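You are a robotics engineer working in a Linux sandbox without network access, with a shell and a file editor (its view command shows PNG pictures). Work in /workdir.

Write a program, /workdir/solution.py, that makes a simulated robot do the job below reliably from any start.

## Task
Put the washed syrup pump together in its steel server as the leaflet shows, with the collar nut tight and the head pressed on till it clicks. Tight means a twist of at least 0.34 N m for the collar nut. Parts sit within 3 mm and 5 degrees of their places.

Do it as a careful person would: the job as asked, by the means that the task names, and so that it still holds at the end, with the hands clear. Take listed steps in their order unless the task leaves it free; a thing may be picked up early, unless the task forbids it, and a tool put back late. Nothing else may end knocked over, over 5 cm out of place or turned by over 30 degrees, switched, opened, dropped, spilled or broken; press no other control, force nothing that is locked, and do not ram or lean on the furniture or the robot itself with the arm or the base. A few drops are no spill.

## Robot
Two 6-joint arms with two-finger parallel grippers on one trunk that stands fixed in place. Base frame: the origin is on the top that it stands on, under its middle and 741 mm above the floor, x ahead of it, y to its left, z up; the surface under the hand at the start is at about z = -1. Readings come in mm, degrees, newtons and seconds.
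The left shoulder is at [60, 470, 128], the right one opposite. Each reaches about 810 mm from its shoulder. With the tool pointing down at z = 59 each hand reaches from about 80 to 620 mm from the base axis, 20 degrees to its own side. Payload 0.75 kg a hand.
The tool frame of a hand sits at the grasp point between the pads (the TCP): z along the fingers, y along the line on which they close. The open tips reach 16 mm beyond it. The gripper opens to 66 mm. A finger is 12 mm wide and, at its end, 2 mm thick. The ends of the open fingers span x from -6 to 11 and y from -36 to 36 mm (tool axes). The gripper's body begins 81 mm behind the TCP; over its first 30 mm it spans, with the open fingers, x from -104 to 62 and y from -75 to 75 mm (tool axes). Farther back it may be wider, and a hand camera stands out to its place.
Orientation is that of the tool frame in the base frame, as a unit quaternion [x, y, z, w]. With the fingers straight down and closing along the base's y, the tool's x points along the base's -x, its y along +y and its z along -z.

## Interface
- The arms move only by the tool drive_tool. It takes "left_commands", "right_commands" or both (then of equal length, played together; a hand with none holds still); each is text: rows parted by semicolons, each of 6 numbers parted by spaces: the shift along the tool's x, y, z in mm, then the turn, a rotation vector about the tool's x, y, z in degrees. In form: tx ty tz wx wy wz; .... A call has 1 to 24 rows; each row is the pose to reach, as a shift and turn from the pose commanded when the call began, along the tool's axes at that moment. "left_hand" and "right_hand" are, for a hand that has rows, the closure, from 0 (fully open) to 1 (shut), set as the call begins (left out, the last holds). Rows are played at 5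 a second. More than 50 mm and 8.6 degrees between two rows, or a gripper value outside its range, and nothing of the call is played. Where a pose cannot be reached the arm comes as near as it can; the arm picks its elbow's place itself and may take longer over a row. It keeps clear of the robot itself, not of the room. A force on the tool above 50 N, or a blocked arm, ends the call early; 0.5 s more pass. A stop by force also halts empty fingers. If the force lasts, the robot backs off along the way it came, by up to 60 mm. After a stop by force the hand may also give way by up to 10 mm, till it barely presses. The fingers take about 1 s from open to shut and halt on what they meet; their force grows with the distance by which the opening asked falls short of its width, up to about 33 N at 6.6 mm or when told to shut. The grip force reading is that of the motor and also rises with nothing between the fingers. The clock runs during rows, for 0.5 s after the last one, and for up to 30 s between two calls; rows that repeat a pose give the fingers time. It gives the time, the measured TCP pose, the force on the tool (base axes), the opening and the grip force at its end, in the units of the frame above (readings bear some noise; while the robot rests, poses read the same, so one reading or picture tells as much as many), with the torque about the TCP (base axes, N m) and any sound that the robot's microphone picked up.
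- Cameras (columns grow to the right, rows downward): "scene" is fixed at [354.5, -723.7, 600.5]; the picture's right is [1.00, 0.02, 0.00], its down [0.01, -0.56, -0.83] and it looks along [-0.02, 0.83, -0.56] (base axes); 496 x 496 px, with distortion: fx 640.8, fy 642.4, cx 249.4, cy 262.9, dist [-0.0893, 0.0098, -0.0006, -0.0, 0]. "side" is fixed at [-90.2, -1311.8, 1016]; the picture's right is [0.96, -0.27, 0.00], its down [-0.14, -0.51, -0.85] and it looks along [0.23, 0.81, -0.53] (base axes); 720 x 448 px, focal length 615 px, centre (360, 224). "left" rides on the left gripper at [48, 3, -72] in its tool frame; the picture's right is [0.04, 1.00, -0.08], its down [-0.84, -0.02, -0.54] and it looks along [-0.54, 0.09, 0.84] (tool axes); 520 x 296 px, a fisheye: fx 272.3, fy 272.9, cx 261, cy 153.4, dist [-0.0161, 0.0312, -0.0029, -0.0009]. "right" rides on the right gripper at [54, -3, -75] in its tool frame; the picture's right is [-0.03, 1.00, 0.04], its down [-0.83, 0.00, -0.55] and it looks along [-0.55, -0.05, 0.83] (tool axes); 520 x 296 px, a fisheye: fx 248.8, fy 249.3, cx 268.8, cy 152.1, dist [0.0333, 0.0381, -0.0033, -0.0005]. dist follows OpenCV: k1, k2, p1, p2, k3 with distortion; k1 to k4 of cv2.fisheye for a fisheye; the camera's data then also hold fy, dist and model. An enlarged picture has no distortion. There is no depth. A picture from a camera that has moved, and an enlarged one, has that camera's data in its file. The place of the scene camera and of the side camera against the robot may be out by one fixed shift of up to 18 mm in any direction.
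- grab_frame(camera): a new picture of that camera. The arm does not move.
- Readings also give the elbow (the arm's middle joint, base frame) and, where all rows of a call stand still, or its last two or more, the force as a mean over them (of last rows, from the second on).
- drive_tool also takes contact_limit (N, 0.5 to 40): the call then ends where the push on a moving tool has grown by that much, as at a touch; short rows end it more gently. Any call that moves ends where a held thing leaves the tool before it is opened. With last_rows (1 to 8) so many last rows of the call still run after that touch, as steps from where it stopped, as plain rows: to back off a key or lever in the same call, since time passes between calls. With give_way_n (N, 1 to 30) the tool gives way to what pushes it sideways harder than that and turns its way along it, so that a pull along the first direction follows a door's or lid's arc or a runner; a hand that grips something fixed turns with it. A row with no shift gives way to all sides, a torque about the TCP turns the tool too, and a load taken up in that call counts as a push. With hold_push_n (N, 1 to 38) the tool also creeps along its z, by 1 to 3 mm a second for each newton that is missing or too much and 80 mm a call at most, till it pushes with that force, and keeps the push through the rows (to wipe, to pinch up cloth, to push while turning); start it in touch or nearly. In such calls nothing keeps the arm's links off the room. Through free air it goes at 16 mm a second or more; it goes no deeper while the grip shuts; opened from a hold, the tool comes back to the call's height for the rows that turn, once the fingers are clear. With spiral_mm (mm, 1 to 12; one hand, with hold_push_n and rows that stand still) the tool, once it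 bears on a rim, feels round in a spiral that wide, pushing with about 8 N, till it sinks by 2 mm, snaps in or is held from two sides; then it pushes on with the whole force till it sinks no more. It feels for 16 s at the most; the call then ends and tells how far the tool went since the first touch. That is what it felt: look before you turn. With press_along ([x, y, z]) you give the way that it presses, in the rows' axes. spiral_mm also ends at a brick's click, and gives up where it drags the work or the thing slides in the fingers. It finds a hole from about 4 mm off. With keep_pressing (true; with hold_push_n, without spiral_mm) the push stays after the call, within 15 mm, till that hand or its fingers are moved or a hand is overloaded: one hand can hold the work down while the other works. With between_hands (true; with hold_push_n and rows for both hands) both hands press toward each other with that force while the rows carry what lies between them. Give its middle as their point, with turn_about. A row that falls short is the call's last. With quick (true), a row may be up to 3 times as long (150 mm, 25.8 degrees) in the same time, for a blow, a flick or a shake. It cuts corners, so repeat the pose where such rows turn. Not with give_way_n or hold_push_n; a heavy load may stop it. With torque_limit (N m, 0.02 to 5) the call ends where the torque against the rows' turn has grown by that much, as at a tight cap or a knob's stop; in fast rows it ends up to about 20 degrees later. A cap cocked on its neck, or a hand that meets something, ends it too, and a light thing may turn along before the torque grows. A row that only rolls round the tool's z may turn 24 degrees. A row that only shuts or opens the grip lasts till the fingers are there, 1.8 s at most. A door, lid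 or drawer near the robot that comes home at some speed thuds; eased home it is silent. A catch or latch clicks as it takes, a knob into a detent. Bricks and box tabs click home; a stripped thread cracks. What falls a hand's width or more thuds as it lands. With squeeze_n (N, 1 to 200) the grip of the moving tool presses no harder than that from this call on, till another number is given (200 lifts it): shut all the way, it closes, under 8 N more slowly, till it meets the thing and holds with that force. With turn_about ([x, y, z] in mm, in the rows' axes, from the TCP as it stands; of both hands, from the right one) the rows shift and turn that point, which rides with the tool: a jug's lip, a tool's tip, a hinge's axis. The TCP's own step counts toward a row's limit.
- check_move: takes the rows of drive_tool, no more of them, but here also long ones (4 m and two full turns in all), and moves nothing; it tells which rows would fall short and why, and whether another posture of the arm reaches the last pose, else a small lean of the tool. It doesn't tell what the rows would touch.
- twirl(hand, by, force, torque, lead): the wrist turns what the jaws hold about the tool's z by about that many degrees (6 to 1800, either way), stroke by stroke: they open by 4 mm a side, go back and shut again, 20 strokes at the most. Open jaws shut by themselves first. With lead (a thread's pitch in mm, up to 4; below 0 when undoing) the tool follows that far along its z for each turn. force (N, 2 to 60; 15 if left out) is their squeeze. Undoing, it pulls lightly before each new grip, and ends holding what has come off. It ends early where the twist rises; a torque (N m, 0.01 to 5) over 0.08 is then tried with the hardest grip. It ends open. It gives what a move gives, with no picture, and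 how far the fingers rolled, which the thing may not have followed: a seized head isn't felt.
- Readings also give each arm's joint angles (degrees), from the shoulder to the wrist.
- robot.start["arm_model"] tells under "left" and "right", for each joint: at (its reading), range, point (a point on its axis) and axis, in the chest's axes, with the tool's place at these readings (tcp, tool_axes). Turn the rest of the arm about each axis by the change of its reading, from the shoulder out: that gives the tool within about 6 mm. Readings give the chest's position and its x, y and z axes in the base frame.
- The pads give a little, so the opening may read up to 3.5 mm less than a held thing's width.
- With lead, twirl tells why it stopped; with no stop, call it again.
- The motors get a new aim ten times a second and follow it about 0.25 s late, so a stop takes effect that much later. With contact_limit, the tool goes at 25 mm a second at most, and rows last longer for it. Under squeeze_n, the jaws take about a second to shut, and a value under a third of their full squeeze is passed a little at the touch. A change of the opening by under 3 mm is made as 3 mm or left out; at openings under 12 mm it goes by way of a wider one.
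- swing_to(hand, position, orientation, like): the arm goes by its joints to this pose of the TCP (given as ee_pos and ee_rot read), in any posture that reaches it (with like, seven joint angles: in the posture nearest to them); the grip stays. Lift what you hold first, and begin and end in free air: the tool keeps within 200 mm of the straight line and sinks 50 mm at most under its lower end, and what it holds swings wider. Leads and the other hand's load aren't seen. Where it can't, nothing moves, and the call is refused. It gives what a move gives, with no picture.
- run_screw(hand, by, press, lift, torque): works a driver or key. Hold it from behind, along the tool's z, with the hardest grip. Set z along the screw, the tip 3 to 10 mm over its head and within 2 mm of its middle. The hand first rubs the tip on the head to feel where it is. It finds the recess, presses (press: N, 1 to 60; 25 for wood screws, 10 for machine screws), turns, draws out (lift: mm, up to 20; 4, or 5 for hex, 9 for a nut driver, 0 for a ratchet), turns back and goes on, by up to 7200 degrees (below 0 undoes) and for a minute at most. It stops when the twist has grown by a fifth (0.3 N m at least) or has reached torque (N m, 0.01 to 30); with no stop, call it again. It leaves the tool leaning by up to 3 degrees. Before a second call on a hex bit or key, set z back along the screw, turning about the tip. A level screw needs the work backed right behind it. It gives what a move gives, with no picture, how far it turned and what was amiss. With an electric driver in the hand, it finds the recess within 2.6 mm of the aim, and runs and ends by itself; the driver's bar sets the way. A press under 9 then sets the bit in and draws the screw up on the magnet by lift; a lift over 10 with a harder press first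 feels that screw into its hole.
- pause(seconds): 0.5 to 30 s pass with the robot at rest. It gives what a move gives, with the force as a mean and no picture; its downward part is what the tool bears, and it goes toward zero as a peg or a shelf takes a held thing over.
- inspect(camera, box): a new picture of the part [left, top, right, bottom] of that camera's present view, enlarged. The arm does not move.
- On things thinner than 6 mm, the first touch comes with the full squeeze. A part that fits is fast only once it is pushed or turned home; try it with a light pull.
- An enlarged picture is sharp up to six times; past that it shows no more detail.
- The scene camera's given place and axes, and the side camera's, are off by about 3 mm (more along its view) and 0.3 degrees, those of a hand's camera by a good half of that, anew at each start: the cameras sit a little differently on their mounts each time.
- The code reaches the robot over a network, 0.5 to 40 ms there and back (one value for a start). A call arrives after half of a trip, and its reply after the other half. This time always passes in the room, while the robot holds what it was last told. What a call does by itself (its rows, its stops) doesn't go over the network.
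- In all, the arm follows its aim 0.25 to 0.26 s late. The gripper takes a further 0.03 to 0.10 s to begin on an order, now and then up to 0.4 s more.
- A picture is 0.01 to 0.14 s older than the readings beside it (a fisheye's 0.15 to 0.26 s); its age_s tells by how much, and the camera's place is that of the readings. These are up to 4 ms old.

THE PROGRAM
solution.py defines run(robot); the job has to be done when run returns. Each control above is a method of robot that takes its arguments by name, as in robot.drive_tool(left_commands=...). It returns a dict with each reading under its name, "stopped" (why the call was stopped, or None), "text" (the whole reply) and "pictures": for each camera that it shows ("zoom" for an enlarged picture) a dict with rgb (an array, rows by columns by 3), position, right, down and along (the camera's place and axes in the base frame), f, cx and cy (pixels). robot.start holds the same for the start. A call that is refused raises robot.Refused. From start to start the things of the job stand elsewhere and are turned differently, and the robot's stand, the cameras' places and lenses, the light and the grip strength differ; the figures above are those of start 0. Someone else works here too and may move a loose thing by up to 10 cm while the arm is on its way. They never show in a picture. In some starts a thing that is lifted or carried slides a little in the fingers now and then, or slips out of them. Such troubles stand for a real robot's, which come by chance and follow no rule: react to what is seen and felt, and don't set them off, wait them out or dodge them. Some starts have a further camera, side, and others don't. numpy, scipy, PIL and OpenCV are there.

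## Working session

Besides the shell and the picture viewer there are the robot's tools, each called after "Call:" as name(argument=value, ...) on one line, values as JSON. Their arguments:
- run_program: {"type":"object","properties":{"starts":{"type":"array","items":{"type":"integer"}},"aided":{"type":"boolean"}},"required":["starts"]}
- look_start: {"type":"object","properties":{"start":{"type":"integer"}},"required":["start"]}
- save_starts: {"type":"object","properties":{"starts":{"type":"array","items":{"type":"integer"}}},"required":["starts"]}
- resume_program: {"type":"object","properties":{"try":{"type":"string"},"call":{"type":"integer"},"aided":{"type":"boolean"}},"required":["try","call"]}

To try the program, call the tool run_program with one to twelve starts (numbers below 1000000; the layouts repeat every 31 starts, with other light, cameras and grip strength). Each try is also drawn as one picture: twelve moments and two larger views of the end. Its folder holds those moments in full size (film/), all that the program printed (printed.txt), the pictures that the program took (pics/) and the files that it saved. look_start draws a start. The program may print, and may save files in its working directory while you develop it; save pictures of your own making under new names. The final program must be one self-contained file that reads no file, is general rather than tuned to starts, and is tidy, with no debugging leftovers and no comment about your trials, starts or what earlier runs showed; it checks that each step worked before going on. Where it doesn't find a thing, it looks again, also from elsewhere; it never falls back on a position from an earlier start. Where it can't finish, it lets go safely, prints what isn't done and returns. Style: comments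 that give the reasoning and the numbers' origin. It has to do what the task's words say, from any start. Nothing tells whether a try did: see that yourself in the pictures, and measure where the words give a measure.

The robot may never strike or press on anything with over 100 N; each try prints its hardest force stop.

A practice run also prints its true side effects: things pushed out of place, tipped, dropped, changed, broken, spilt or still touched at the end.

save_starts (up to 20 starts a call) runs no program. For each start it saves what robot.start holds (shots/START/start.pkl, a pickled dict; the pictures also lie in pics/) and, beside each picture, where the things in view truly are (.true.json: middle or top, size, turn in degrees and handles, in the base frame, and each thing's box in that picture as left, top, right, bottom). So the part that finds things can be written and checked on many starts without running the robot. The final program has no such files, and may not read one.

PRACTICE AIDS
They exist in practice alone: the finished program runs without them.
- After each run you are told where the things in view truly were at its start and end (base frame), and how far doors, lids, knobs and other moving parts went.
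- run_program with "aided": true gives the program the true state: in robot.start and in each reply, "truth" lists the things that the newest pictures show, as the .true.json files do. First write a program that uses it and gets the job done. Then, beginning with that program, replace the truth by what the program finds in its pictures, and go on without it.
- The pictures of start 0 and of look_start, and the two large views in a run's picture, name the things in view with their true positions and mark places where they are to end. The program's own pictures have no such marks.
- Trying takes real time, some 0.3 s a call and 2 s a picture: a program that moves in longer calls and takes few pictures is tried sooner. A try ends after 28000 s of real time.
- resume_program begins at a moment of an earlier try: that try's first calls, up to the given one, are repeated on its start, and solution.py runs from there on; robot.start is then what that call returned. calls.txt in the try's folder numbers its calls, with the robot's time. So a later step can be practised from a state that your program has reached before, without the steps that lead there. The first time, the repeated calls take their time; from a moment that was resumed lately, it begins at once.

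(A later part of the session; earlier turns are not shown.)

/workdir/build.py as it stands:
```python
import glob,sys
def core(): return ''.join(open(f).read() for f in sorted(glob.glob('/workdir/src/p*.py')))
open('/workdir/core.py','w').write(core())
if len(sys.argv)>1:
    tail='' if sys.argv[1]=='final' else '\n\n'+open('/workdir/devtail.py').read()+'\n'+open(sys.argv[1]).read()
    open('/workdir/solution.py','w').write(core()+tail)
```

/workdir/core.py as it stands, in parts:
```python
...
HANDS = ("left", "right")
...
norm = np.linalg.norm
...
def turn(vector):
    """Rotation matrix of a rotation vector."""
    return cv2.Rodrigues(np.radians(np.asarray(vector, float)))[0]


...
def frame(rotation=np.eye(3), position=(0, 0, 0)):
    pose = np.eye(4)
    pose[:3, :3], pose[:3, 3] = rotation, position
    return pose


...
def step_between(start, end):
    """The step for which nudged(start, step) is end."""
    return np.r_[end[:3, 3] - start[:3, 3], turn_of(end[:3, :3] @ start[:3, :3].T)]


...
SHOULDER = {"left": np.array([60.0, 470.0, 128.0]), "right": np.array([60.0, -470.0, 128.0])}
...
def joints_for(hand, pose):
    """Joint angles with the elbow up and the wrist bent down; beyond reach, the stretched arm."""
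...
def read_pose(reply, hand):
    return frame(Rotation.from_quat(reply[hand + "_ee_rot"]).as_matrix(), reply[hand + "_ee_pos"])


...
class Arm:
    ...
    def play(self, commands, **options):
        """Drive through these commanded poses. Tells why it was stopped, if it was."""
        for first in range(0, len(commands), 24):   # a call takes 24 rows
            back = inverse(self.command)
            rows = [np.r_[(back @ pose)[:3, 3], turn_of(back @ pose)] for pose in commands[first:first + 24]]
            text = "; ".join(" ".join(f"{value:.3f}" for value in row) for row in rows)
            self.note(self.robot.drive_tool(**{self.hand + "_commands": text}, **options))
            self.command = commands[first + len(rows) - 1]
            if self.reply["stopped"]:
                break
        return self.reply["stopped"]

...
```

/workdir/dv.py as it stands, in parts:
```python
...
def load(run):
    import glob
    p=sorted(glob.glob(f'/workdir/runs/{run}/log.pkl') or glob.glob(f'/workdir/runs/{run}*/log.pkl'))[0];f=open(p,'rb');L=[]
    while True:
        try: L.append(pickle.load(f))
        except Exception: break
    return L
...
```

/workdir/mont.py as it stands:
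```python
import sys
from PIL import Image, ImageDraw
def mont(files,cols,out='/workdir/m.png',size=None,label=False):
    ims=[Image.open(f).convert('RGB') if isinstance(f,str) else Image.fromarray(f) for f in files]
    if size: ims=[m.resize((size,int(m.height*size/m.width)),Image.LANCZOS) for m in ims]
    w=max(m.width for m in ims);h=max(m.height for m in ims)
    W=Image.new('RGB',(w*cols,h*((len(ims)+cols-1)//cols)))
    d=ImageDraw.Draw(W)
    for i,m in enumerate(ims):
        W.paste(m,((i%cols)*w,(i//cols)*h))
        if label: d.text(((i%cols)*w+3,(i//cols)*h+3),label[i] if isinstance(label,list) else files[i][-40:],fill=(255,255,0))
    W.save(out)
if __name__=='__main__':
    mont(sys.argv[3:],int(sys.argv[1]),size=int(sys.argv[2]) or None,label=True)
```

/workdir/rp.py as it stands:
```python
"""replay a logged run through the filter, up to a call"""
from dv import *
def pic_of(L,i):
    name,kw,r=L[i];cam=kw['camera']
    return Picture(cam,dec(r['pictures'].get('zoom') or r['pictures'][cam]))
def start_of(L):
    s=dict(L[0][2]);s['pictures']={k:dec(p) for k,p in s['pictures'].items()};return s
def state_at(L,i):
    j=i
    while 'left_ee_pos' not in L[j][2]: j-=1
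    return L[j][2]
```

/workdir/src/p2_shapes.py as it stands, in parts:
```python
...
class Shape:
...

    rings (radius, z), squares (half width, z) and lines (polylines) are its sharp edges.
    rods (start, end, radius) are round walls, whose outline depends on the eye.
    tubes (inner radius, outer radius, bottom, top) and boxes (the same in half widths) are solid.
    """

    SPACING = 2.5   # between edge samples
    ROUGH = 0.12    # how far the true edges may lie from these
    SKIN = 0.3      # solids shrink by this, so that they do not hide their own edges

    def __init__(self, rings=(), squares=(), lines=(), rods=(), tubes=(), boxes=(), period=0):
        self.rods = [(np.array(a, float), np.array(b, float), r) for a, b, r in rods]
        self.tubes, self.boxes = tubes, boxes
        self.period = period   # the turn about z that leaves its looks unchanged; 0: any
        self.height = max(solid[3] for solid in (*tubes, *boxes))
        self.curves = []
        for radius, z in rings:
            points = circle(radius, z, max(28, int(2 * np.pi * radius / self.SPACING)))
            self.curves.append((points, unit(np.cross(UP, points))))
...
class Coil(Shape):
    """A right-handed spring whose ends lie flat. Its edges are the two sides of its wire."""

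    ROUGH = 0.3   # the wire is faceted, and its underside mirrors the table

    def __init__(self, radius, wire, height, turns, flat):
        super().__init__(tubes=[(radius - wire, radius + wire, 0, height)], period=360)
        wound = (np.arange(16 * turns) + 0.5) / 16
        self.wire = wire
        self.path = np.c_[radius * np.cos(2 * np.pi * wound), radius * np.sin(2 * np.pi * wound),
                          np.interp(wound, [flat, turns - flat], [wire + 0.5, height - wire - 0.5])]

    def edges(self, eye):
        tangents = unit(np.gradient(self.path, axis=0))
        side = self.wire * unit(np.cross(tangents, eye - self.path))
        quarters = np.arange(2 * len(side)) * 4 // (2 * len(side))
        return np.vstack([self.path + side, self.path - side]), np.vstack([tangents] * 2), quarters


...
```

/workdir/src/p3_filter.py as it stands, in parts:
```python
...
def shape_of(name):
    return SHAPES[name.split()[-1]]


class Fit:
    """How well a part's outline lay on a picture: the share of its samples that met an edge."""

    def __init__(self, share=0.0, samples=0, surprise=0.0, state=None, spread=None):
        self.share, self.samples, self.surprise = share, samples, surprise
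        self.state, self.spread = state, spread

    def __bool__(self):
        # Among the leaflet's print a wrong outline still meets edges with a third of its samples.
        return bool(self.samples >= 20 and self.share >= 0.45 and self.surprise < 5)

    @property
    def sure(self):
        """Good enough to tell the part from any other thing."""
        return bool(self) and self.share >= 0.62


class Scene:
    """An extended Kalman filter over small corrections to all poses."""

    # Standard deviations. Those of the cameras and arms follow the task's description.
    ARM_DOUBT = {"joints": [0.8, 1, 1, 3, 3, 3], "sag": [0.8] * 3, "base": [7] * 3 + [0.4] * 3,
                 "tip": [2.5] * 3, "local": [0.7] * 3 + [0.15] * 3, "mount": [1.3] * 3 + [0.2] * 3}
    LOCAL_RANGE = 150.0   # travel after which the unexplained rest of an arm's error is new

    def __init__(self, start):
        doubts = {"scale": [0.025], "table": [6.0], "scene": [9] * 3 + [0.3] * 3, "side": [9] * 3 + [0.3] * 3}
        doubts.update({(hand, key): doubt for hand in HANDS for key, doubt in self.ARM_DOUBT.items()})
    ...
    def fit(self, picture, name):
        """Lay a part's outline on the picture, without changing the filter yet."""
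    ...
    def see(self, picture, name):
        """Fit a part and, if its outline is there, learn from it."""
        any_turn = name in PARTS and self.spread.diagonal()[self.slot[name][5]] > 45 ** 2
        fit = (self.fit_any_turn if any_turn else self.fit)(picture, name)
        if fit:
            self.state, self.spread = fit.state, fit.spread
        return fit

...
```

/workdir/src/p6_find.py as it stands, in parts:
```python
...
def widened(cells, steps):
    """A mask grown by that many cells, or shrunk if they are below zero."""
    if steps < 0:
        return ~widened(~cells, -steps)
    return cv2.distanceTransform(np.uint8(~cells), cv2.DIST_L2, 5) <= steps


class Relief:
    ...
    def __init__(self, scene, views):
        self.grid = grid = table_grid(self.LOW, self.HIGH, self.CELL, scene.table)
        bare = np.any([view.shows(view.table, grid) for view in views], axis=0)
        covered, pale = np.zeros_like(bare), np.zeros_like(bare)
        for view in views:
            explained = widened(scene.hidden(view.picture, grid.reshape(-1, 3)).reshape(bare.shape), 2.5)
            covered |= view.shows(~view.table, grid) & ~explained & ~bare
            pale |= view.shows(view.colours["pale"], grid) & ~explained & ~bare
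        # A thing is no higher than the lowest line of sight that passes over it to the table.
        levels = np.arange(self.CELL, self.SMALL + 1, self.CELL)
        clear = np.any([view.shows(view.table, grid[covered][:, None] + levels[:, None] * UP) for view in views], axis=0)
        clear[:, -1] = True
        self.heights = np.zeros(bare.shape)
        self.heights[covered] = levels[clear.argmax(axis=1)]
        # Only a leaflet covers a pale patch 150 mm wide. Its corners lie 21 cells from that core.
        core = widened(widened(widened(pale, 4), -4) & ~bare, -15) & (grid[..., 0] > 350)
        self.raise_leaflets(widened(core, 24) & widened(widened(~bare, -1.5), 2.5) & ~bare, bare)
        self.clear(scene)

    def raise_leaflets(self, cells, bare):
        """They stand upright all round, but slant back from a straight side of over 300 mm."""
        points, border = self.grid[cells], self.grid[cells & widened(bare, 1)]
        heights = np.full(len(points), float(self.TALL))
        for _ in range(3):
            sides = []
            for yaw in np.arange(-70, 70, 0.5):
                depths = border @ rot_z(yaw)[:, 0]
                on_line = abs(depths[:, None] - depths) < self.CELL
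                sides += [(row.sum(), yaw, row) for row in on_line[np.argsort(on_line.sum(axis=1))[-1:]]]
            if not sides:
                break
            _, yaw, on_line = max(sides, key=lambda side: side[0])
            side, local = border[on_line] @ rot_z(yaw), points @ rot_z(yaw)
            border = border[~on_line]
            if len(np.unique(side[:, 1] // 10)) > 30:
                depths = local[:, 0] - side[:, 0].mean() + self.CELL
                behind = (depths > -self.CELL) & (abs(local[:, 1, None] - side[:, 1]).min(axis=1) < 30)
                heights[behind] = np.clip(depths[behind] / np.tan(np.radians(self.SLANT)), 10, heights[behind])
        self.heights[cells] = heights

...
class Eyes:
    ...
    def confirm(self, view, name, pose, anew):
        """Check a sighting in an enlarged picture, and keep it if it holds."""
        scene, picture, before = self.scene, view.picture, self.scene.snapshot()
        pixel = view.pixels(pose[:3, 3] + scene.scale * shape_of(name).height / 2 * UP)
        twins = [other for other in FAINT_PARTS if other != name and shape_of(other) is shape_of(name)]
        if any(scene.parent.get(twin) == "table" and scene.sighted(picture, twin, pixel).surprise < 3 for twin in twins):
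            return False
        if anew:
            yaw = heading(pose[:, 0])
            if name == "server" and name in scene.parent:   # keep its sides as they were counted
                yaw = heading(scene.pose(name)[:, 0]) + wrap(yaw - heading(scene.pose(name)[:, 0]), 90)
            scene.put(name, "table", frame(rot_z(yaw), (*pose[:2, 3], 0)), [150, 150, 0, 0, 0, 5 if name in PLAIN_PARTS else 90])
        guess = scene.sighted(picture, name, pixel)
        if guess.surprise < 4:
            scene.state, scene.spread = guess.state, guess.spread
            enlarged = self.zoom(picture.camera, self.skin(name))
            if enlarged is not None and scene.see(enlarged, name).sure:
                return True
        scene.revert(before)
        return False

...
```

Call:
run_program(starts=[36,44], aided=true)

```text
start 36: the program ran to its end; ended at 72 s after 54 calls; force stops 0; side effects: none; picture: runs/026_start36/film.png
truly, at the start (base frame, mm): syrup server middle [243.0, -392.0, 40.0], turned 89.0 degrees; server lid middle [140.0, -49.0, 7.0], turned -3.0 degrees; pump cylinder middle [368.0, -25.0, 41.0], turned 155.0 degrees; valve ball middle [497.0, -202.0, -2.0], turned 160.0 degrees; pump spring middle [291.0, 33.0, 13.0], turned -4.0 degrees; pump plunger middle [406.0, -379.0, 42.0], turned -110.0 degrees; portion ring middle [136.0, -210.0, -1.0], turned -179.0 degrees; valve ball middle [446.0, -248.0, -2.0], turned 70.0 degrees; collar nut middle [389.0, -305.0, 3.0], turned 34.0 degrees; pump head middle [386.0, -482.0, 6.0], turned -145.0 degrees; letter board middle [366.0, 471.0, 1.0], turned -156.0 degrees; letter tile middle [438.0, 303.0, -1.0], turned -43.0 degrees; letter tile middle [300.0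, 271.0, -1.0], turned -88.0 degrees; letter tile middle [541.0, 254.0, -1.0], turned -140.0 degrees; letter tile middle [351.0, 201.0, -1.0], turned -140.0 degrees; letter tile middle [487.0, 203.0, -1.0], turned -55.0 degrees
truly, at the end (base frame, mm): syrup server middle [243.0, -392.0, 40.0], turned 89.0 degrees; server lid middle [140.0, -49.0, 7.0], turned -3.0 degrees; pump cylinder middle [368.0, -25.0, 41.0], turned 155.0 degrees; valve ball middle [497.0, -202.0, -2.0], turned 160.0 degrees; pump spring middle [291.0, 33.0, 13.0], turned -4.0 degrees; pump plunger middle [406.0, -379.0, 42.0], turned -110.0 degrees; portion ring middle [136.0, -210.0, -1.0], turned -179.0 degrees; valve ball middle [446.0, -248.0, -2.0], turned 70.0 degrees; collar nut middle [389.0, -305.0, 3.0], turned 34.0 degrees; pump head middle [386.0, -482.0, 6.0], turned -145.0 degrees; letter board middle [366.0, 471.0, 1.0], turned -156.0 degrees; scrap tray middle [143.0, -629.0, 3.0], turned -85.0 degrees; leaflet middle [505.0, -746.0, 116.0], turned -107.0 degrees; letter tile middle [300.0, 271.0, -1.0], turned -88.0 degrees; letter tile middle [438.0, 303.0, -1.0], turned -43.0 degrees
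missing [] cpu 15 calls 54 [np.float64(5.6), np.float64(0.8), np.float64(2.8), np.float64(5.3), np.float64(1.6), np.float64(5.8), np.float64(5.3), np.float64(3.3), np.float64(4.8), np.float64(8.0)] -1.9

start 44: the program ran to its end; ended at 96 s after 85 calls; force stops 0; side effects: none; picture: runs/026_start44/film.png
truly, at the start (base frame, mm): syrup server middle [441.0, -12.0, 41.0], turned 146.0 degrees; server lid middle [385.0, 259.0, 7.0], turned -75.0 degrees; pump cylinder middle [446.0, 159.0, 42.0], turned -161.0 degrees; valve ball middle [323.0, -10.0, -1.0], turned -49.0 degrees; pump spring middle [502.0, 256.0, 14.0], turned 173.0 degrees; pump plunger middle [306.0, -42.0, 43.0], turned -41.0 degrees; portion ring middle [447.0, -202.0, -1.0], turned -106.0 degrees; valve ball middle [190.0, 39.0, -1.0], turned -28.0 degrees; collar nut middle [389.0, -188.0, 4.0], turned 149.0 degrees; pump head middle [304.0, -191.0, 7.0], turned -7.0 degrees; ball rest middle [269.0, 30.0, -3.0], turned -86.0 degrees; scrap tray middle [223.0, -352.0, 4.0], turned -64.0 degrees; letter tile middle [222.0, 365.0, 0.0], turned -105.0 degrees; letter tile middle [318.0, 394.0, 0.0], turned -76.0 degrees; leaflet middle [687.0, 132.0, 130.0], turned -82.0 degrees; letter tile middle [378.0, 451.0, 0.0], turned 8.0 degrees
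truly, at the end (base frame, mm): syrup server middle [441.0, -12.0, 41.0], turned 146.0 degrees; server lid middle [385.0, 259.0, 7.0], turned -75.0 degrees; pump cylinder middle [446.0, 159.0, 42.0], turned -161.0 degrees; valve ball middle [323.0, -10.0, -1.0], turned -49.0 degrees; pump spring middle [502.0, 256.0, 14.0], turned 173.0 degrees; pump plunger middle [306.0, -42.0, 43.0], turned -41.0 degrees; portion ring middle [447.0, -202.0, -1.0], turned -106.0 degrees; valve ball middle [190.0, 39.0, -1.0], turned -28.0 degrees; collar nut middle [389.0, -188.0, 4.0], turned 149.0 degrees; pump head middle [304.0, -191.0, 7.0], turned -7.0 degrees; letter tile middle [250.0, 539.0, 0.0], turned -118.0 degrees; letter tile middle [307.0, 486.0, 0.0], turned -106.0 degrees; letter tile middle [367.0, 556.0, 0.0], turned -56.0 degrees; letter tile middle [189.0, 498.0, 0.0], turned 24.0 degrees; letter tile middle [378.0, 451.0, 0.0], turned 8.0 degrees; letter tile middle [318.0, 394.0, 0.0], turned -76.0 degrees
missing [] cpu 33 calls 85 [np.float64(3.4), np.float64(4.9), np.float64(4.4), np.float64(3.1), np.float64(1.9), np.float64(2.5), np.float64(2.0), np.float64(2.0), np.float64(3.0), np.float64(1.9)] -9.3
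```

```bash
cd /workdir; cut -c1-100 runs/026_start36/dev.txt; echo; cut -c1-100 runs/026_start44/dev.txt; python3 mont.py 2 0 runs/026*/relief.png
```

```text
  #7 confirm scene server 1 score 0.75 err 12 share 0.95 n 330 sur 1.0 True
  #8 confirm scene head 1 score 0.74 err 14 share 0.92 n 180 sur 1.1 True
  #9 confirm scene ring 1 score 0.78 err 5 share 0.78 n 122 sur 0.4 True
  #10 confirm scene nut 1 score 0.62 err 193 share 0.32 n 149 sur 0.6 False
  #11 confirm scene nut 1 score 0.60 err 29 share 0.99 n 148 sur 2.6 True
  #12 confirm scene lid 1 score 0.72 err 6 share 0.86 n 279 sur 0.9 True
  #13 confirm scene cylinder 1 score 0.83 err 9 share 0.83 n 220 sur 1.3 True
  #14 confirm scene plunger 1 score 0.72 err 432 share 0.28 n 191 sur 1.5 False
  #15 confirm scene plunger 1 score 0.71 err 21 share 0.92 n 192 sur 1.2 True
  #16 confirm scene spring 1 score 0.76 err 9 share 0.64 n 224 sur 0.2 True
  #17 confirm scene inlet_ball 1 score 0.86 err 19 share 0.80 n 64 sur 0.8 True
  #18 confirm scene outlet_ball 1 score 0.85 err 16 share 0.81 n 64 sur 0.3 True
  #22 confirm left lid 0 score 0.65 err 30 share 0.90 n 279 sur 1.0 True
  #39 confirm right server 0 score 0.56 err 258 share 0.00 n 0 sur 0.0 False
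  #40 confirm right head 0 score 0.58 err 17 share 0.96 n 109 sur 2.1 True
CK survey call 54

  #8 confirm scene server 1 score 0.74 err 8 share 0.95 n 331 sur 1.1 True
  #9 confirm scene head 1 score 0.77 err 4 share 0.96 n 163 sur 1.0 True
  #10 confirm scene ring 1 score 0.91 err 4 share 0.95 n 122 sur 0.5 True
  #11 confirm scene nut 1 score 0.84 err 1 share 0.96 n 147 sur 0.7 True
  #12 confirm scene lid 1 score 0.77 err 6 share 0.92 n 278 sur 1.5 True
  #13 confirm scene cylinder 1 score 0.83 err 4 share 0.71 n 215 sur 1.6 True
  #14 confirm scene plunger 1 score 0.87 err 4 share 0.74 n 192 sur 0.4 True
  #15 confirm scene spring 1 score 0.80 err 10 share 0.61 n 224 sur 0.5 False
  #16 confirm scene spring 1 score 0.78 err 203 share 0.21 n 224 sur 0.7 False
  #17 confirm scene spring 1 score 0.76 err 689 share 0.27 n 224 sur 1.1 False
  #18 confirm scene spring 1 score 0.71 err 120 share 0.18 n 224 sur 1.0 False
  #19 confirm scene inlet_ball 1 score 0.90 err 8 share 0.77 n 64 sur 0.2 True
  #20 confirm scene outlet_ball 1 score 0.77 err 307 share 0.42 n 64 sur 0.8 False
  #21 confirm scene outlet_ball 1 score 0.75 err 6 share 0.75 n 64 sur 0.8 True
  #25 confirm left lid 0 score 0.63 err 10 share 0.84 n 260 sur 2.4 True
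  #26 confirm left spring 1 score 0.75 err 6 share 0.55 n 224 sur 0.6 False
  #27 confirm left spring 1 score 0.66 err 229 share 0.14 n 224 sur 1.7 False
  #28 confirm left spring 1 score 0.62 err 225 share 0.15 n 224 sur 1.5 False
  #29 confirm left spring 1 score 0.59 err 190 share 0.15 n 224 sur 1.8 False
  #33 confirm left spring 1 score 0.72 err 6 share 0.60 n 210 sur 1.4 False
  #34 confirm left spring 1 score 0.67 err 225 share 0.25 n 224 sur 0.6 False
  #35 confirm left spring 1 score 0.63 err 220 share 0.15 n 224 sur 3.1 False
  #36 confirm left spring 1 score 0.58 err 283 share 0.12 n 193 sur 0.3 False
  #40 confirm left spring 1 score 0.57 err 708 share 0.24 n 207 sur 1.0 False
  #41 confirm left spring 1 score 0.56 err 112 share 0.16 n 224 sur 2.0 False
  #42 confirm left spring 1 score 0.56 err 699 share 0.25 n 100 sur 2.1 False
  #43 confirm left spring 1 score 0.55 err 720 share 0.23 n 224 sur 1.7 False
  #47 confirm left spring 1 score 0.62 err 829 share 0.19 n 224 sur 1.0 False
  #48 confirm left spring 1 score 0.61 err 670 share 0.20 n 224 sur 0.3 False
  #49 confirm left spring 1 score 0.59 err 679 share 0.16 n 224 sur 0.2 False
  #50 confirm left spring 1 score 0.58 err 806 share 0.21 n 224 sur 2.7 False
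  #54 confirm left spring 1 score 0.80 err 4 share 0.53 n 224 sur 0.7 False
  #55 confirm left spring 1 score 0.61 err 113 share 0.20 n 224 sur 0.7 False
  #56 confirm left spring 1 score 0.59 err 177 share 0.23 n 160 sur 0.5 False
  #57 confirm left spring 1 score 0.59 err 200 share 0.15 n 224 sur 2.0 False
  #63 confirm right ring 0 score 0.75 err 55 share 0.98 n 122 sur 1.2 True
  #64 confirm right spring 1 score 0.69 err 876 share 0.23 n 224 sur 1.1 False
  #65 confirm right spring 1 score 0.67 err 295 share 0.20 n 224 sur 2.2 False
  #66 confirm right spring 1 score 0.65 err 361 share 0.15 n 224 sur 1.2 False
  #67 confirm right spring 1 score 0.55 err 331 share 0.15 n 224 sur 0.9 False
  #71 confirm right spring 1 score 0.64 err 704 share 0.26 n 224 sur 0.5 False
  #72 confirm right spring 1 score 0.56 err 263 share 0.10 n 224 sur 2.4 False
  #76 confirm right spring 1 score 0.61 err 296 share 0.43 n 28 sur 2.8 False
  #77 confirm right spring 1 score 0.61 err 4 share 0.68 n 222 sur 0.4 True
CK survey call 85
```

View /workdir/m.png

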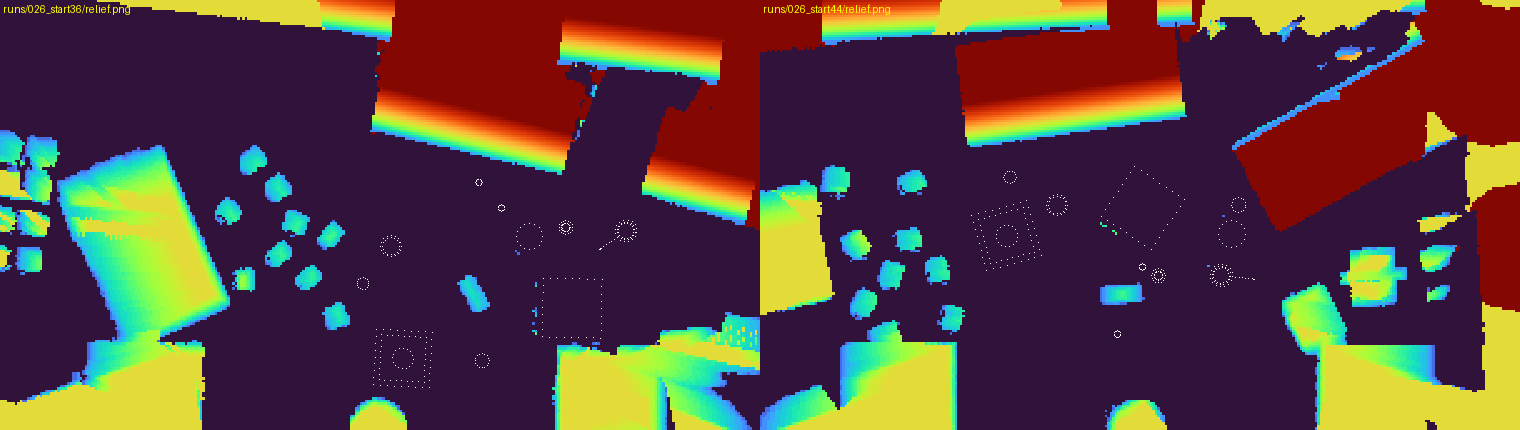

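```bash
cd /workdir
python3 - <<'E'
p='/workdir/src/p6_find.py';s=open(p).read()
s=s.replace('''        points, border = self.grid[cells], self.grid[cells & widened(bare, 1)]
''','''        points, border = self.grid[cells], self.grid[cells & np.roll(bare, 1, axis=0)]
''')
s=s.replace('''        # A thing is no higher''','''        covered &= widened(widened(covered, -1), 1.5)   # specks are deep shadow
        # A thing is no higher''')
s=s.replace("if enlarged is not None and scene.see(enlarged, name).sure:","""fit = Fit() if enlarged is None else scene.see(enlarged, name)
            if fit and fit.samples >= 50 and fit.share >= shape_of(name).SURE:""")
open(p,'w').write(s)
p='/workdir/src/p3_filter.py';s=open(p).read()
a=s.index('\n    @property\n    def sure');b=s.index('\n\nclass Scene')
s=s[:a]+s[b:];open(p,'w').write(s)
p='/workdir/src/p2_shapes.py';s=open(p).read()
s=s.replace('''so that they do not hide their own edges
''','''so that they do not hide their own edges
    SURE = 0.6      # share of the outline that has to show: the part gives 0.7 up, others under 0.45
''').replace('''underside mirrors the table
''','''underside mirrors the table
    SURE = 0.47
''');open(p,'w').write(s)
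E
python3 build.py; cat > t28.py <<'E'
from rp import *
import glob
for run in ['017_start0','022_start0']+[p.split('/')[-1] for p in sorted(glob.glob('runs/02[46]*'))]:
    L=load(run);last=L[0][2];o={h:[] for h in HANDS}
    for n,kw,r in L[1:]:
        if n!='drive_tool': continue
        h='left' if 'left_commands' in kw else 'right'
        d=np.subtract(r[h+'_ee_pos'],last[h+'_ee_pos']);last=r
        o[h].append((norm((r[h+'_ee_pos']-SHOULDER[h])[:2]),d[2],norm(d[:2]),*r[h+'_force']))
    if run[:3] in('017','022'):
        a=np.array(o['right']+o['left'])
        for lo,hi in((150,300),(300,400),(400,600)):
            m=(a[:,0]>lo)&(a[:,0]<hi)
            for nm,k in(('down',m&(a[:,1]<-5)),('up',m&(a[:,1]>5))):
                if k.any(): print(run,lo,nm,k.sum(),np.percentile(a[k,5],[10,50,90]))
    else: print(run,[np.abs(np.array(o[h])[:,3:]).max(0) for h in HANDS])
E
python3 t28.py; grep -h press runs/023*/printed.txt runs/022*/printed.txt | cut -c1-90 | head -40
```

```text
017_start0 150 down 30 [0.89 1.6  3.15]
017_start0 150 up 17 [-3.98 -3.   -1.94]
017_start0 300 down 5 [0.66 2.1  2.1 ]
017_start0 300 up 1 [1.9 1.9 1.9]
017_start0 400 down 25 [-1.42  1.1   2.16]
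017_start0 400 up 13 [-4.58 -3.9  -2.76]
022_start0 150 down 15 [-0.4  2.1  2.8]
022_start0 150 up 12 [-3.1  -2.85 -2.51]
022_start0 300 down 6 [1.65 2.35 2.55]
022_start0 400 down 19 [-0.52  1.5   2.34]
022_start0 400 up 9 [-3.96 -2.9  -1.94]
024_start1 [array([6. , 4.6, 5.2]), array([6. , 4.1, 4.8])]
024_start13 [array([5.5, 6.4, 5.3]), array([5.6, 4. , 5.3])]
024_start16 [array([4.5, 4.3, 4.1]), array([6.1, 4.9, 5.3])]
024_start19 [array([5.6, 4.9, 4.8]), array([5.2, 4.1, 5. ])]
024_start3 [array([6.3, 6.9, 5.5]), array([5. , 4.3, 4.6])]
024_start5 [array([4. , 4.1, 5. ]), array([5.7, 4.6, 4.6])]
024_start7 [array([5.4, 7.5, 6.5]), array([6.3, 4.7, 5. ])]
024_start8 [array([5.8, 6.5, 6.9]), array([5.7, 4.3, 4.5])]
026_start36 [array([5.3, 4.1, 5.6]), array([5.4, 3.6, 5.3])]
026_start44 [array([5.6, 8.1, 6.3]), array([5.1, 5.2, 5.2])]
  press [ 0.29 -0.01 -0.2  -0.01 -0.01  0.16] [0.9, -0.8, 2.8] []
  press [ 0.47  0.79 -1.87  0.31 -0.2   0.08] [1.7, 0.6, 2.7] []
  press [ 0.35  0.68 -5.76  0.31 -0.19  0.03] [1.4, 1.7, 8.1] []
  press [ 0.53  0.45 -7.68  0.32 -0.03  0.12] [1.6, 1.6, 7.2] []
  press [ 0.43  0.14 -9.29  0.25  0.07 -0.02] [1.0, 1.0, 6.9] []
  press [ -0.77   0.07 -12.24  -0.07  -0.06   0.06] [0.5, 1.2, 6.9] []
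  press [ -0.49   0.07 -15.02   0.01  -0.14  -0.01] [-0.4, 1.4, 6.5] []
  press [  0.29   0.06 -17.11   0.07  -0.23   0.08] [0.6, 0.2, 6.8] []
  press [  0.56   0.21 -18.94   0.4   -0.1    0.03] [-0.4, -0.4, 4.3] []
  press [  0.34  -0.09 -21.83   0.41  -0.1    0.04] [2.2, 2.6, 7.7] []
  press [  0.52   0.21 -23.41   0.48  -0.18   0.05] [2.2, 0.9, 12.4] []
  press [  0.81   0.63 -23.77   0.54  -0.43   0.04] [1.1, 0.8, 12.2] []
  press [  1.09   1.04 -24.84   0.7   -0.6   -0.06] [2.3, 1.2, 19.3] []
  press [  1.38   1.34 -25.43   0.77  -0.69  -0.06] [2.7, 0.2, 20.3] []
  press [  0.48  -0.07 -28.73   0.54  -0.57  -0.11] [1.8, 0.9, 16.8] []
  press [  0.68   0.1  -29.57   0.41  -0.22  -0.24] [2.5, 1.6, 19.9] []
  press [  0.85   1.11 -29.75   0.72  -0.43  -0.02] [2.0, 0.2, 26.5] []
  press [  1.13   1.6  -29.94   0.94  -0.55   0.08] [2.8, 0.4, 34.0] []
  press [  1.13   1.61 -30.02   0.86  -0.61  -0.02] [3.2, 0.3, 34.5] []
  press [  0.94   1.3  -30.14   0.72  -0.43  -0.01] [3.2, 1.1, 33.9] []
  press [  0.24   0.9  -31.15   0.65  -0.33  -0.17] [3.0, 2.8, 38.3] []
  press [  0.24   0.69 -31.25   0.65  -0.33  -0.17] [1.7, 0.3, 36.1] []
  press [  0.15   0.7  -31.33   0.56  -0.41  -0.08] [3.4, 1.2, 38.1] []
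  press [  0.15   0.39 -31.44   0.48  -0.33   0.08] [2.9, 1.3, 36.3] []
  press [  0.05   0.29 -31.44   0.48  -0.33   0.08] [2.2, 1.4, 38.1] []
  press [  0.05  -0.11 -31.62   0.4   -0.39  -0.09] [2.2, 1.0, 36.0] []
  press [  0.06  -0.11 -32.64   0.08  -0.2    0.01] [1.7, 1.5, 37.7] []
  press [  0.06  -0.11 -32.84   0.09  -0.2    0.08] [1.5, 1.2, 37.4] []
  press [  0.06  -0.01 -32.94   0.09  -0.2    0.08] [1.4, 1.2, 39.1] []
  press [  0.05  -0.56 -33.99   0.12   0.15  -0.21] [1.5, 2.5, 40.2] []
  press [  0.15  -0.36 -34.6    0.05   0.24  -0.2 ] [2.4, 0.9, 40.5] []
  press [ 0.2   0.09  0.5  -0.   -0.   -0.  ] [0.0, 0.9, 0.5] []
  press [ 0.07  0.63 -1.66  0.12 -0.19 -0.  ] [0.1, 1.1, 2.3] []
  press [ 0.55  1.44 -1.95  0.33 -0.33  0.  ] [0.6, 0.7, 7.2] []
  press [ 0.71  0.82 -4.96  0.58 -0.33  0.11] [1.4, 2.7, 7.9] []
  press [ 0.41  0.93 -5.65  0.59 -0.33  0.11] [0.6, 2.1, 7.5] []
  press [ 0.5   1.06 -6.22  0.55 -0.48  0.09] [-0.4, 0.7, 5.9] []
  press [-0.28 -0.46 -9.74  0.21 -0.13  0.07] [1.6, 2.4, 7.8] []
  press [ -0.18  -0.15 -10.54   0.16  -0.01  -0.07] [0.2, 0.3, 6.9] []
  press [ -0.1   -0.03 -12.74   0.16  -0.01  -0.06] [-0.3, 0.1, 7.8] []
```

```bash
cd /workdir && cat > t29.py <<'E'
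from rp import *
# does the hidden offset after a stop persist? integrate rows; reset to measured at a stop
L=load('022_start0');h='right';C=None;k=0
for i,(n,kw,r) in enumerate(L):
    if n!='drive_tool' or h+'_commands' not in kw: continue
    row=np.array(kw[h+'_commands'].split(';')[-1].split(),float)
    P=read_pose(r,h)
    if C is not None: C=C@frame(turn(row[3:]),row[:3])
    if r['stopped']: print(i,'STOP',r['stopped'][:230]);C=P;k=0
    elif C is not None:
        k+=1
        if k<6 or k%12==0: print(i,(joints_for(h,C)-joints_for(h,P)).round(1),step_between(P,C).round(1),r[h+'_moment'],row.round())
    if 'torque_limit' in kw: print('   stroke moment',r[h+'_moment'],r[h+'_force'])
E
python3 t29.py | cut -c1-260 | head -60
```

```text
43 STOP stopped in row 5 (right hand): the force on the tool changed by as much as was asked; the commanded pose now lies on the row's line, as far along as the tool got
45 [ 0.   0.   0.7  0.  -0.7 -0. ] [-0.2 -0.1 -3.5  0.   0.   0. ] [-0.16, 0.12, -0.02] [ 1. -0.  3.  0.  0.  0.]
46 [-0.1  0.1  0.7  0.2 -0.6 -0.2] [-0.2 -0.7 -4.3 -0.1  0.2  0. ] [-0.13, 0.09, 0.02] [ 1. -0.  3. -0. -0. -0.]
47 [-0.2  0.1  1.1  0.3 -0.7 -0.3] [-0.8 -1.9 -7.  -0.4  0.4  0. ] [-0.18, 0.12, 0.03] [ 1. -0.  3. -0.  0.  0.]
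48 [-0.1  0.3  0.8  0.1 -0.1 -0. ] [-1.3 -2.1 -6.6 -0.8  0.6 -0.1] [-0.08, 0.01, 0.02] [ 2. -0.  2. -0.  0.  0.]
49 [-0.1  0.5  0.9  0.  -0.1  0. ] [-1.3 -2.6 -8.2 -1.1  0.8 -0.1] [-0.05, 0.03, -0.01] [1. 0. 2. 0. 0. 0.]
56 [-0.  -0.9  0.2 -0.1 -0.3 -0.1] [-0.5 -1.2  3.6  0.8 -0.6  0. ] [0.15, -0.07, 0.04] [-11.   2. -34.  -0.  -0.  -0.]
72 [-0.1 -1.9  0.4 -0.6 -0.4 -0. ] [ 2.9 -1.2 13.   0.8 -1.9  0.1] [0.06, -0.17, -0.01] [ -1.   2. -53.  -0.  -2.  -0.]
93 [-0.   0.5  0.9  0.1 -0.6  0.2] [-1.5 -2.2 -7.2 -0.7  0.5 -0.3] [-0.12, 0.12, 0.01] [0. 0. 0. 0. 0. 0.]
   stroke moment [-0.12, -0.26, 0.0] [-4.3, -2.9, 4.4]
106 [-0.5 -0.8  0.9  0.  -0.4  0.4] [ 0.4 -4.1 -0.5  0.3 -0.2 -0.9] [0.09, 0.06, 0.03] [ 4. -3. -5. -1. -0. 86.]
   stroke moment [0.09, 0.06, 0.03] [1.2, 3.6, 0.4]
   stroke moment [0.08, 0.04, 0.07] [0.9, 3.6, 0.2]
   stroke moment [0.07, -0.18, 0.07] [-1.0, -1.6, -0.1]
   stroke moment [-0.13, -0.08, 0.1] [2.5, 2.4, 1.6]
   stroke moment [-0.15, -0.03, 0.1] [3.3, 2.2, 0.8]
119 [-0.1 -1.1  1.1  0.  -0.6 -0.4] [-1.5 -3.6  0.1  0.5 -0.3  0.2] [-0.15, 0.08, -0.02] [0. 0. 0. 0. 0. 0.]
   stroke moment [-0.14, -0.29, 0.0] [-1.1, -2.5, 2.0]
   stroke moment [-0.4, 0.12, 0.06] [0.5, 0.9, 2.6]
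   stroke moment [-0.32, 0.16, 0.1] [1.2, 1.4, 2.9]
133 [-0.1 -0.6  0.8  0.1 -0.4 -0.2] [-1.2 -2.4 -0.8  0.3 -0.1  0.1] [0.07, -0.06, 0.0] [0. 0. 0. 0. 0. 0.]
   stroke moment [-0.18, -0.38, 0.0] [-3.4, -5.1, 4.7]
   stroke moment [0.07, -0.18, 0.05] [-0.4, -1.6, 1.1]
   stroke moment [0.08, -0.19, 0.09] [0.4, -1.0, 0.7]
   stroke moment [-0.07, -0.21, 0.06] [-0.7, -2.6, 1.7]
   stroke moment [-0.06, 0.14, 0.07] [0.4, -2.0, 3.1]
   stroke moment [-0.08, 0.15, 0.07] [0.7, -1.6, 2.4]
146 [-0.3 -0.7  0.7  0.1 -0.6 -0.3] [-0.1 -2.  -0.1  0.5 -0.3 -0. ] [-0.13, 0.03, 0.0] [0. 0. 0. 0. 0. 0.]
153 STOP stopped in row 18 (right hand): the torque grew by the amount asked; the commanded pose is now the measured one
   stroke moment [0.11, 0.0, -0.07] [-0.1, -0.5, -0.1]
154 [-0.1 -0.   0.   0.1 -0.  -0.1] [ 0.2  0.   0.   0.1  0.1 -0.1] [0.07, 0.01, 0.02] [0. 0. 0. 0. 0. 0.]
155 [-0.1  0.6 -0.3  0.   0.2  0.3] [ 0.7  0.7 -1.5 -0.4  0.3 -0.4] [0.14, -0.17, 0.0] [-1. -1.  4. -0.  1.  5.]
157 [ 0.  -1.  -0.2 -0.  -0.   0.4] [ 0.7  1.   5.9  1.  -0.7 -0.3] [0.0, -0.01, 0.02] [ 0. -0. -8.  0. -2. -0.]
158 [ 0.  -1.1 -0.3 -0.   0.1  0.5] [ 0.6  0.9  6.8  1.1 -0.7 -0.5] [0.09, -0.12, 0.04] [ 0.  0. -1.  0. -0.  0.]
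159 [ 0.2 -1.1 -0.2 -0.2 -0.   0.8] [ 0.4  1.   6.8  1.  -0.9 -0.6] [0.07, -0.11, 0.02] [ 0.  0. -1.  0. -0.  0.]
166 [ 0.1  0.4  0.1 -0.2  0.2 -0.4] [-0.5 -1.1 -2.8 -0.7  0.2  0.6] [0.05, -0.06, -0.1] [ 0.  0.  1. -0.  0. -0.]
178 [-0.  -0.3 -0.2  0.1  0.   0.3] [ 0.2  0.7  2.2  0.4 -0.2 -0.3] [0.06, 0.01, 0.02] [0. 0. 0. 0. 0. 0.]
193 [-0.1  0.3  0.2 -0.1 -0.  -0.1] [ 0.2 -2.1 -2.9 -0.4  0.2 -0. ] [-0.06, 0.09, 0.0] [0. 0. 0. 0. 0. 0.]
213 [-0.1 -0.6  0.   0.2 -0.1 -0.1] [-0.3 -0.6  3.2  0.7 -0.3 -0. ] [-0.09, 0.04, 0.02] [ 3.  0.  0.  0. -2.  0.]
230 [-0.2  0.5  0.3  0.2 -0.5 -0. ] [ 0.7 -1.1 -5.4 -0.2  0.3 -0.3] [-0.13, 0.04, 0.01] [-1. -2. 34.  0.  0.  0.]
242 [-0.2 -1.6 -1.   0.1  0.6 -0.2] [ 2.5  4.4 17.4  1.9 -0.6  0. ] [0.11, -0.07, 0.02] [ -1.   3. -50.  -0.  -2.  -0.]
266 [-0.3  0.2  0.2  0.2 -0.4  0.1] [ 2.2 -0.3 -3.1 -0.   0.2 -0.4] [-0.15, 0.05, -0.01] [ 3. -2. 65.  0. -0.  0.]
285 [-0.1 -0.7  0.1  0.  -0.1 -0.1] [-0.2 -1.2  3.3  0.6 -0.5 -0. ] [-0.12, 0.08, -0.03] [-1. -0. -1.  0. -1. -0.]
299 [-0.2  0.2  0.   0.2 -0.1  0.2] [ 0.7  0.2 -1.  -0.   0.2 -0.4] [0.06, -0.13, -0.02] [-0. -0.  0. -0.  0.  0.]
302 STOP stopped in row 4 (right hand): the force on the tool changed by as much as was asked; the commanded pose now lies on the row's line, as far along as the tool got
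304 [ 0.  -0.   0.6 -0.  -0.6  0.1] [ 0.  -0.  -2.9 -0.   0.  -0.2] [-0.13, 0.11, 0.05] [ 1. -0.  3.  0.  0.  0.]
305 [-0.  -0.   0.7  0.1 -0.4  0.1] [-0.6 -0.7 -3.6 -0.1  0.2 -0.1] [-0.1, 0.05, 0.01] [ 1. -0.  3.  0. -0.  0.]
306 [ 0.  -0.   0.9  0.  -0.4  0.1] [-1.2 -1.5 -4.6 -0.4  0.3 -0.1] [-0.13, 0.04, 0.0] [ 1.  0.  3. -0.  0.  0.]
307 [ 0.1  0.   0.7 -0.2 -0.2  0.1] [-1.1 -1.7 -4.4 -0.6  0.2 -0. ] [-0.1, 0.0, 0.0] [ 1.  0.  3. -0.  0.  0.]
308 [ 0.2  0.1  0.7 -0.4  0.   0.2] [-1.2 -2.2 -4.3 -0.8  0.2 -0. ] [-0.18, 0.06, 0.0] [ 1. -0.  3.  0.  0. -0.]
315 [ 0.2  0.9  1.2 -0.2 -0.1  0.3] [ -2.3  -2.7 -11.6  -1.8   1.1  -0.1] [-0.1, 0.04, 0.03] [ 1.  0.  3. -0.  0.  0.]
```

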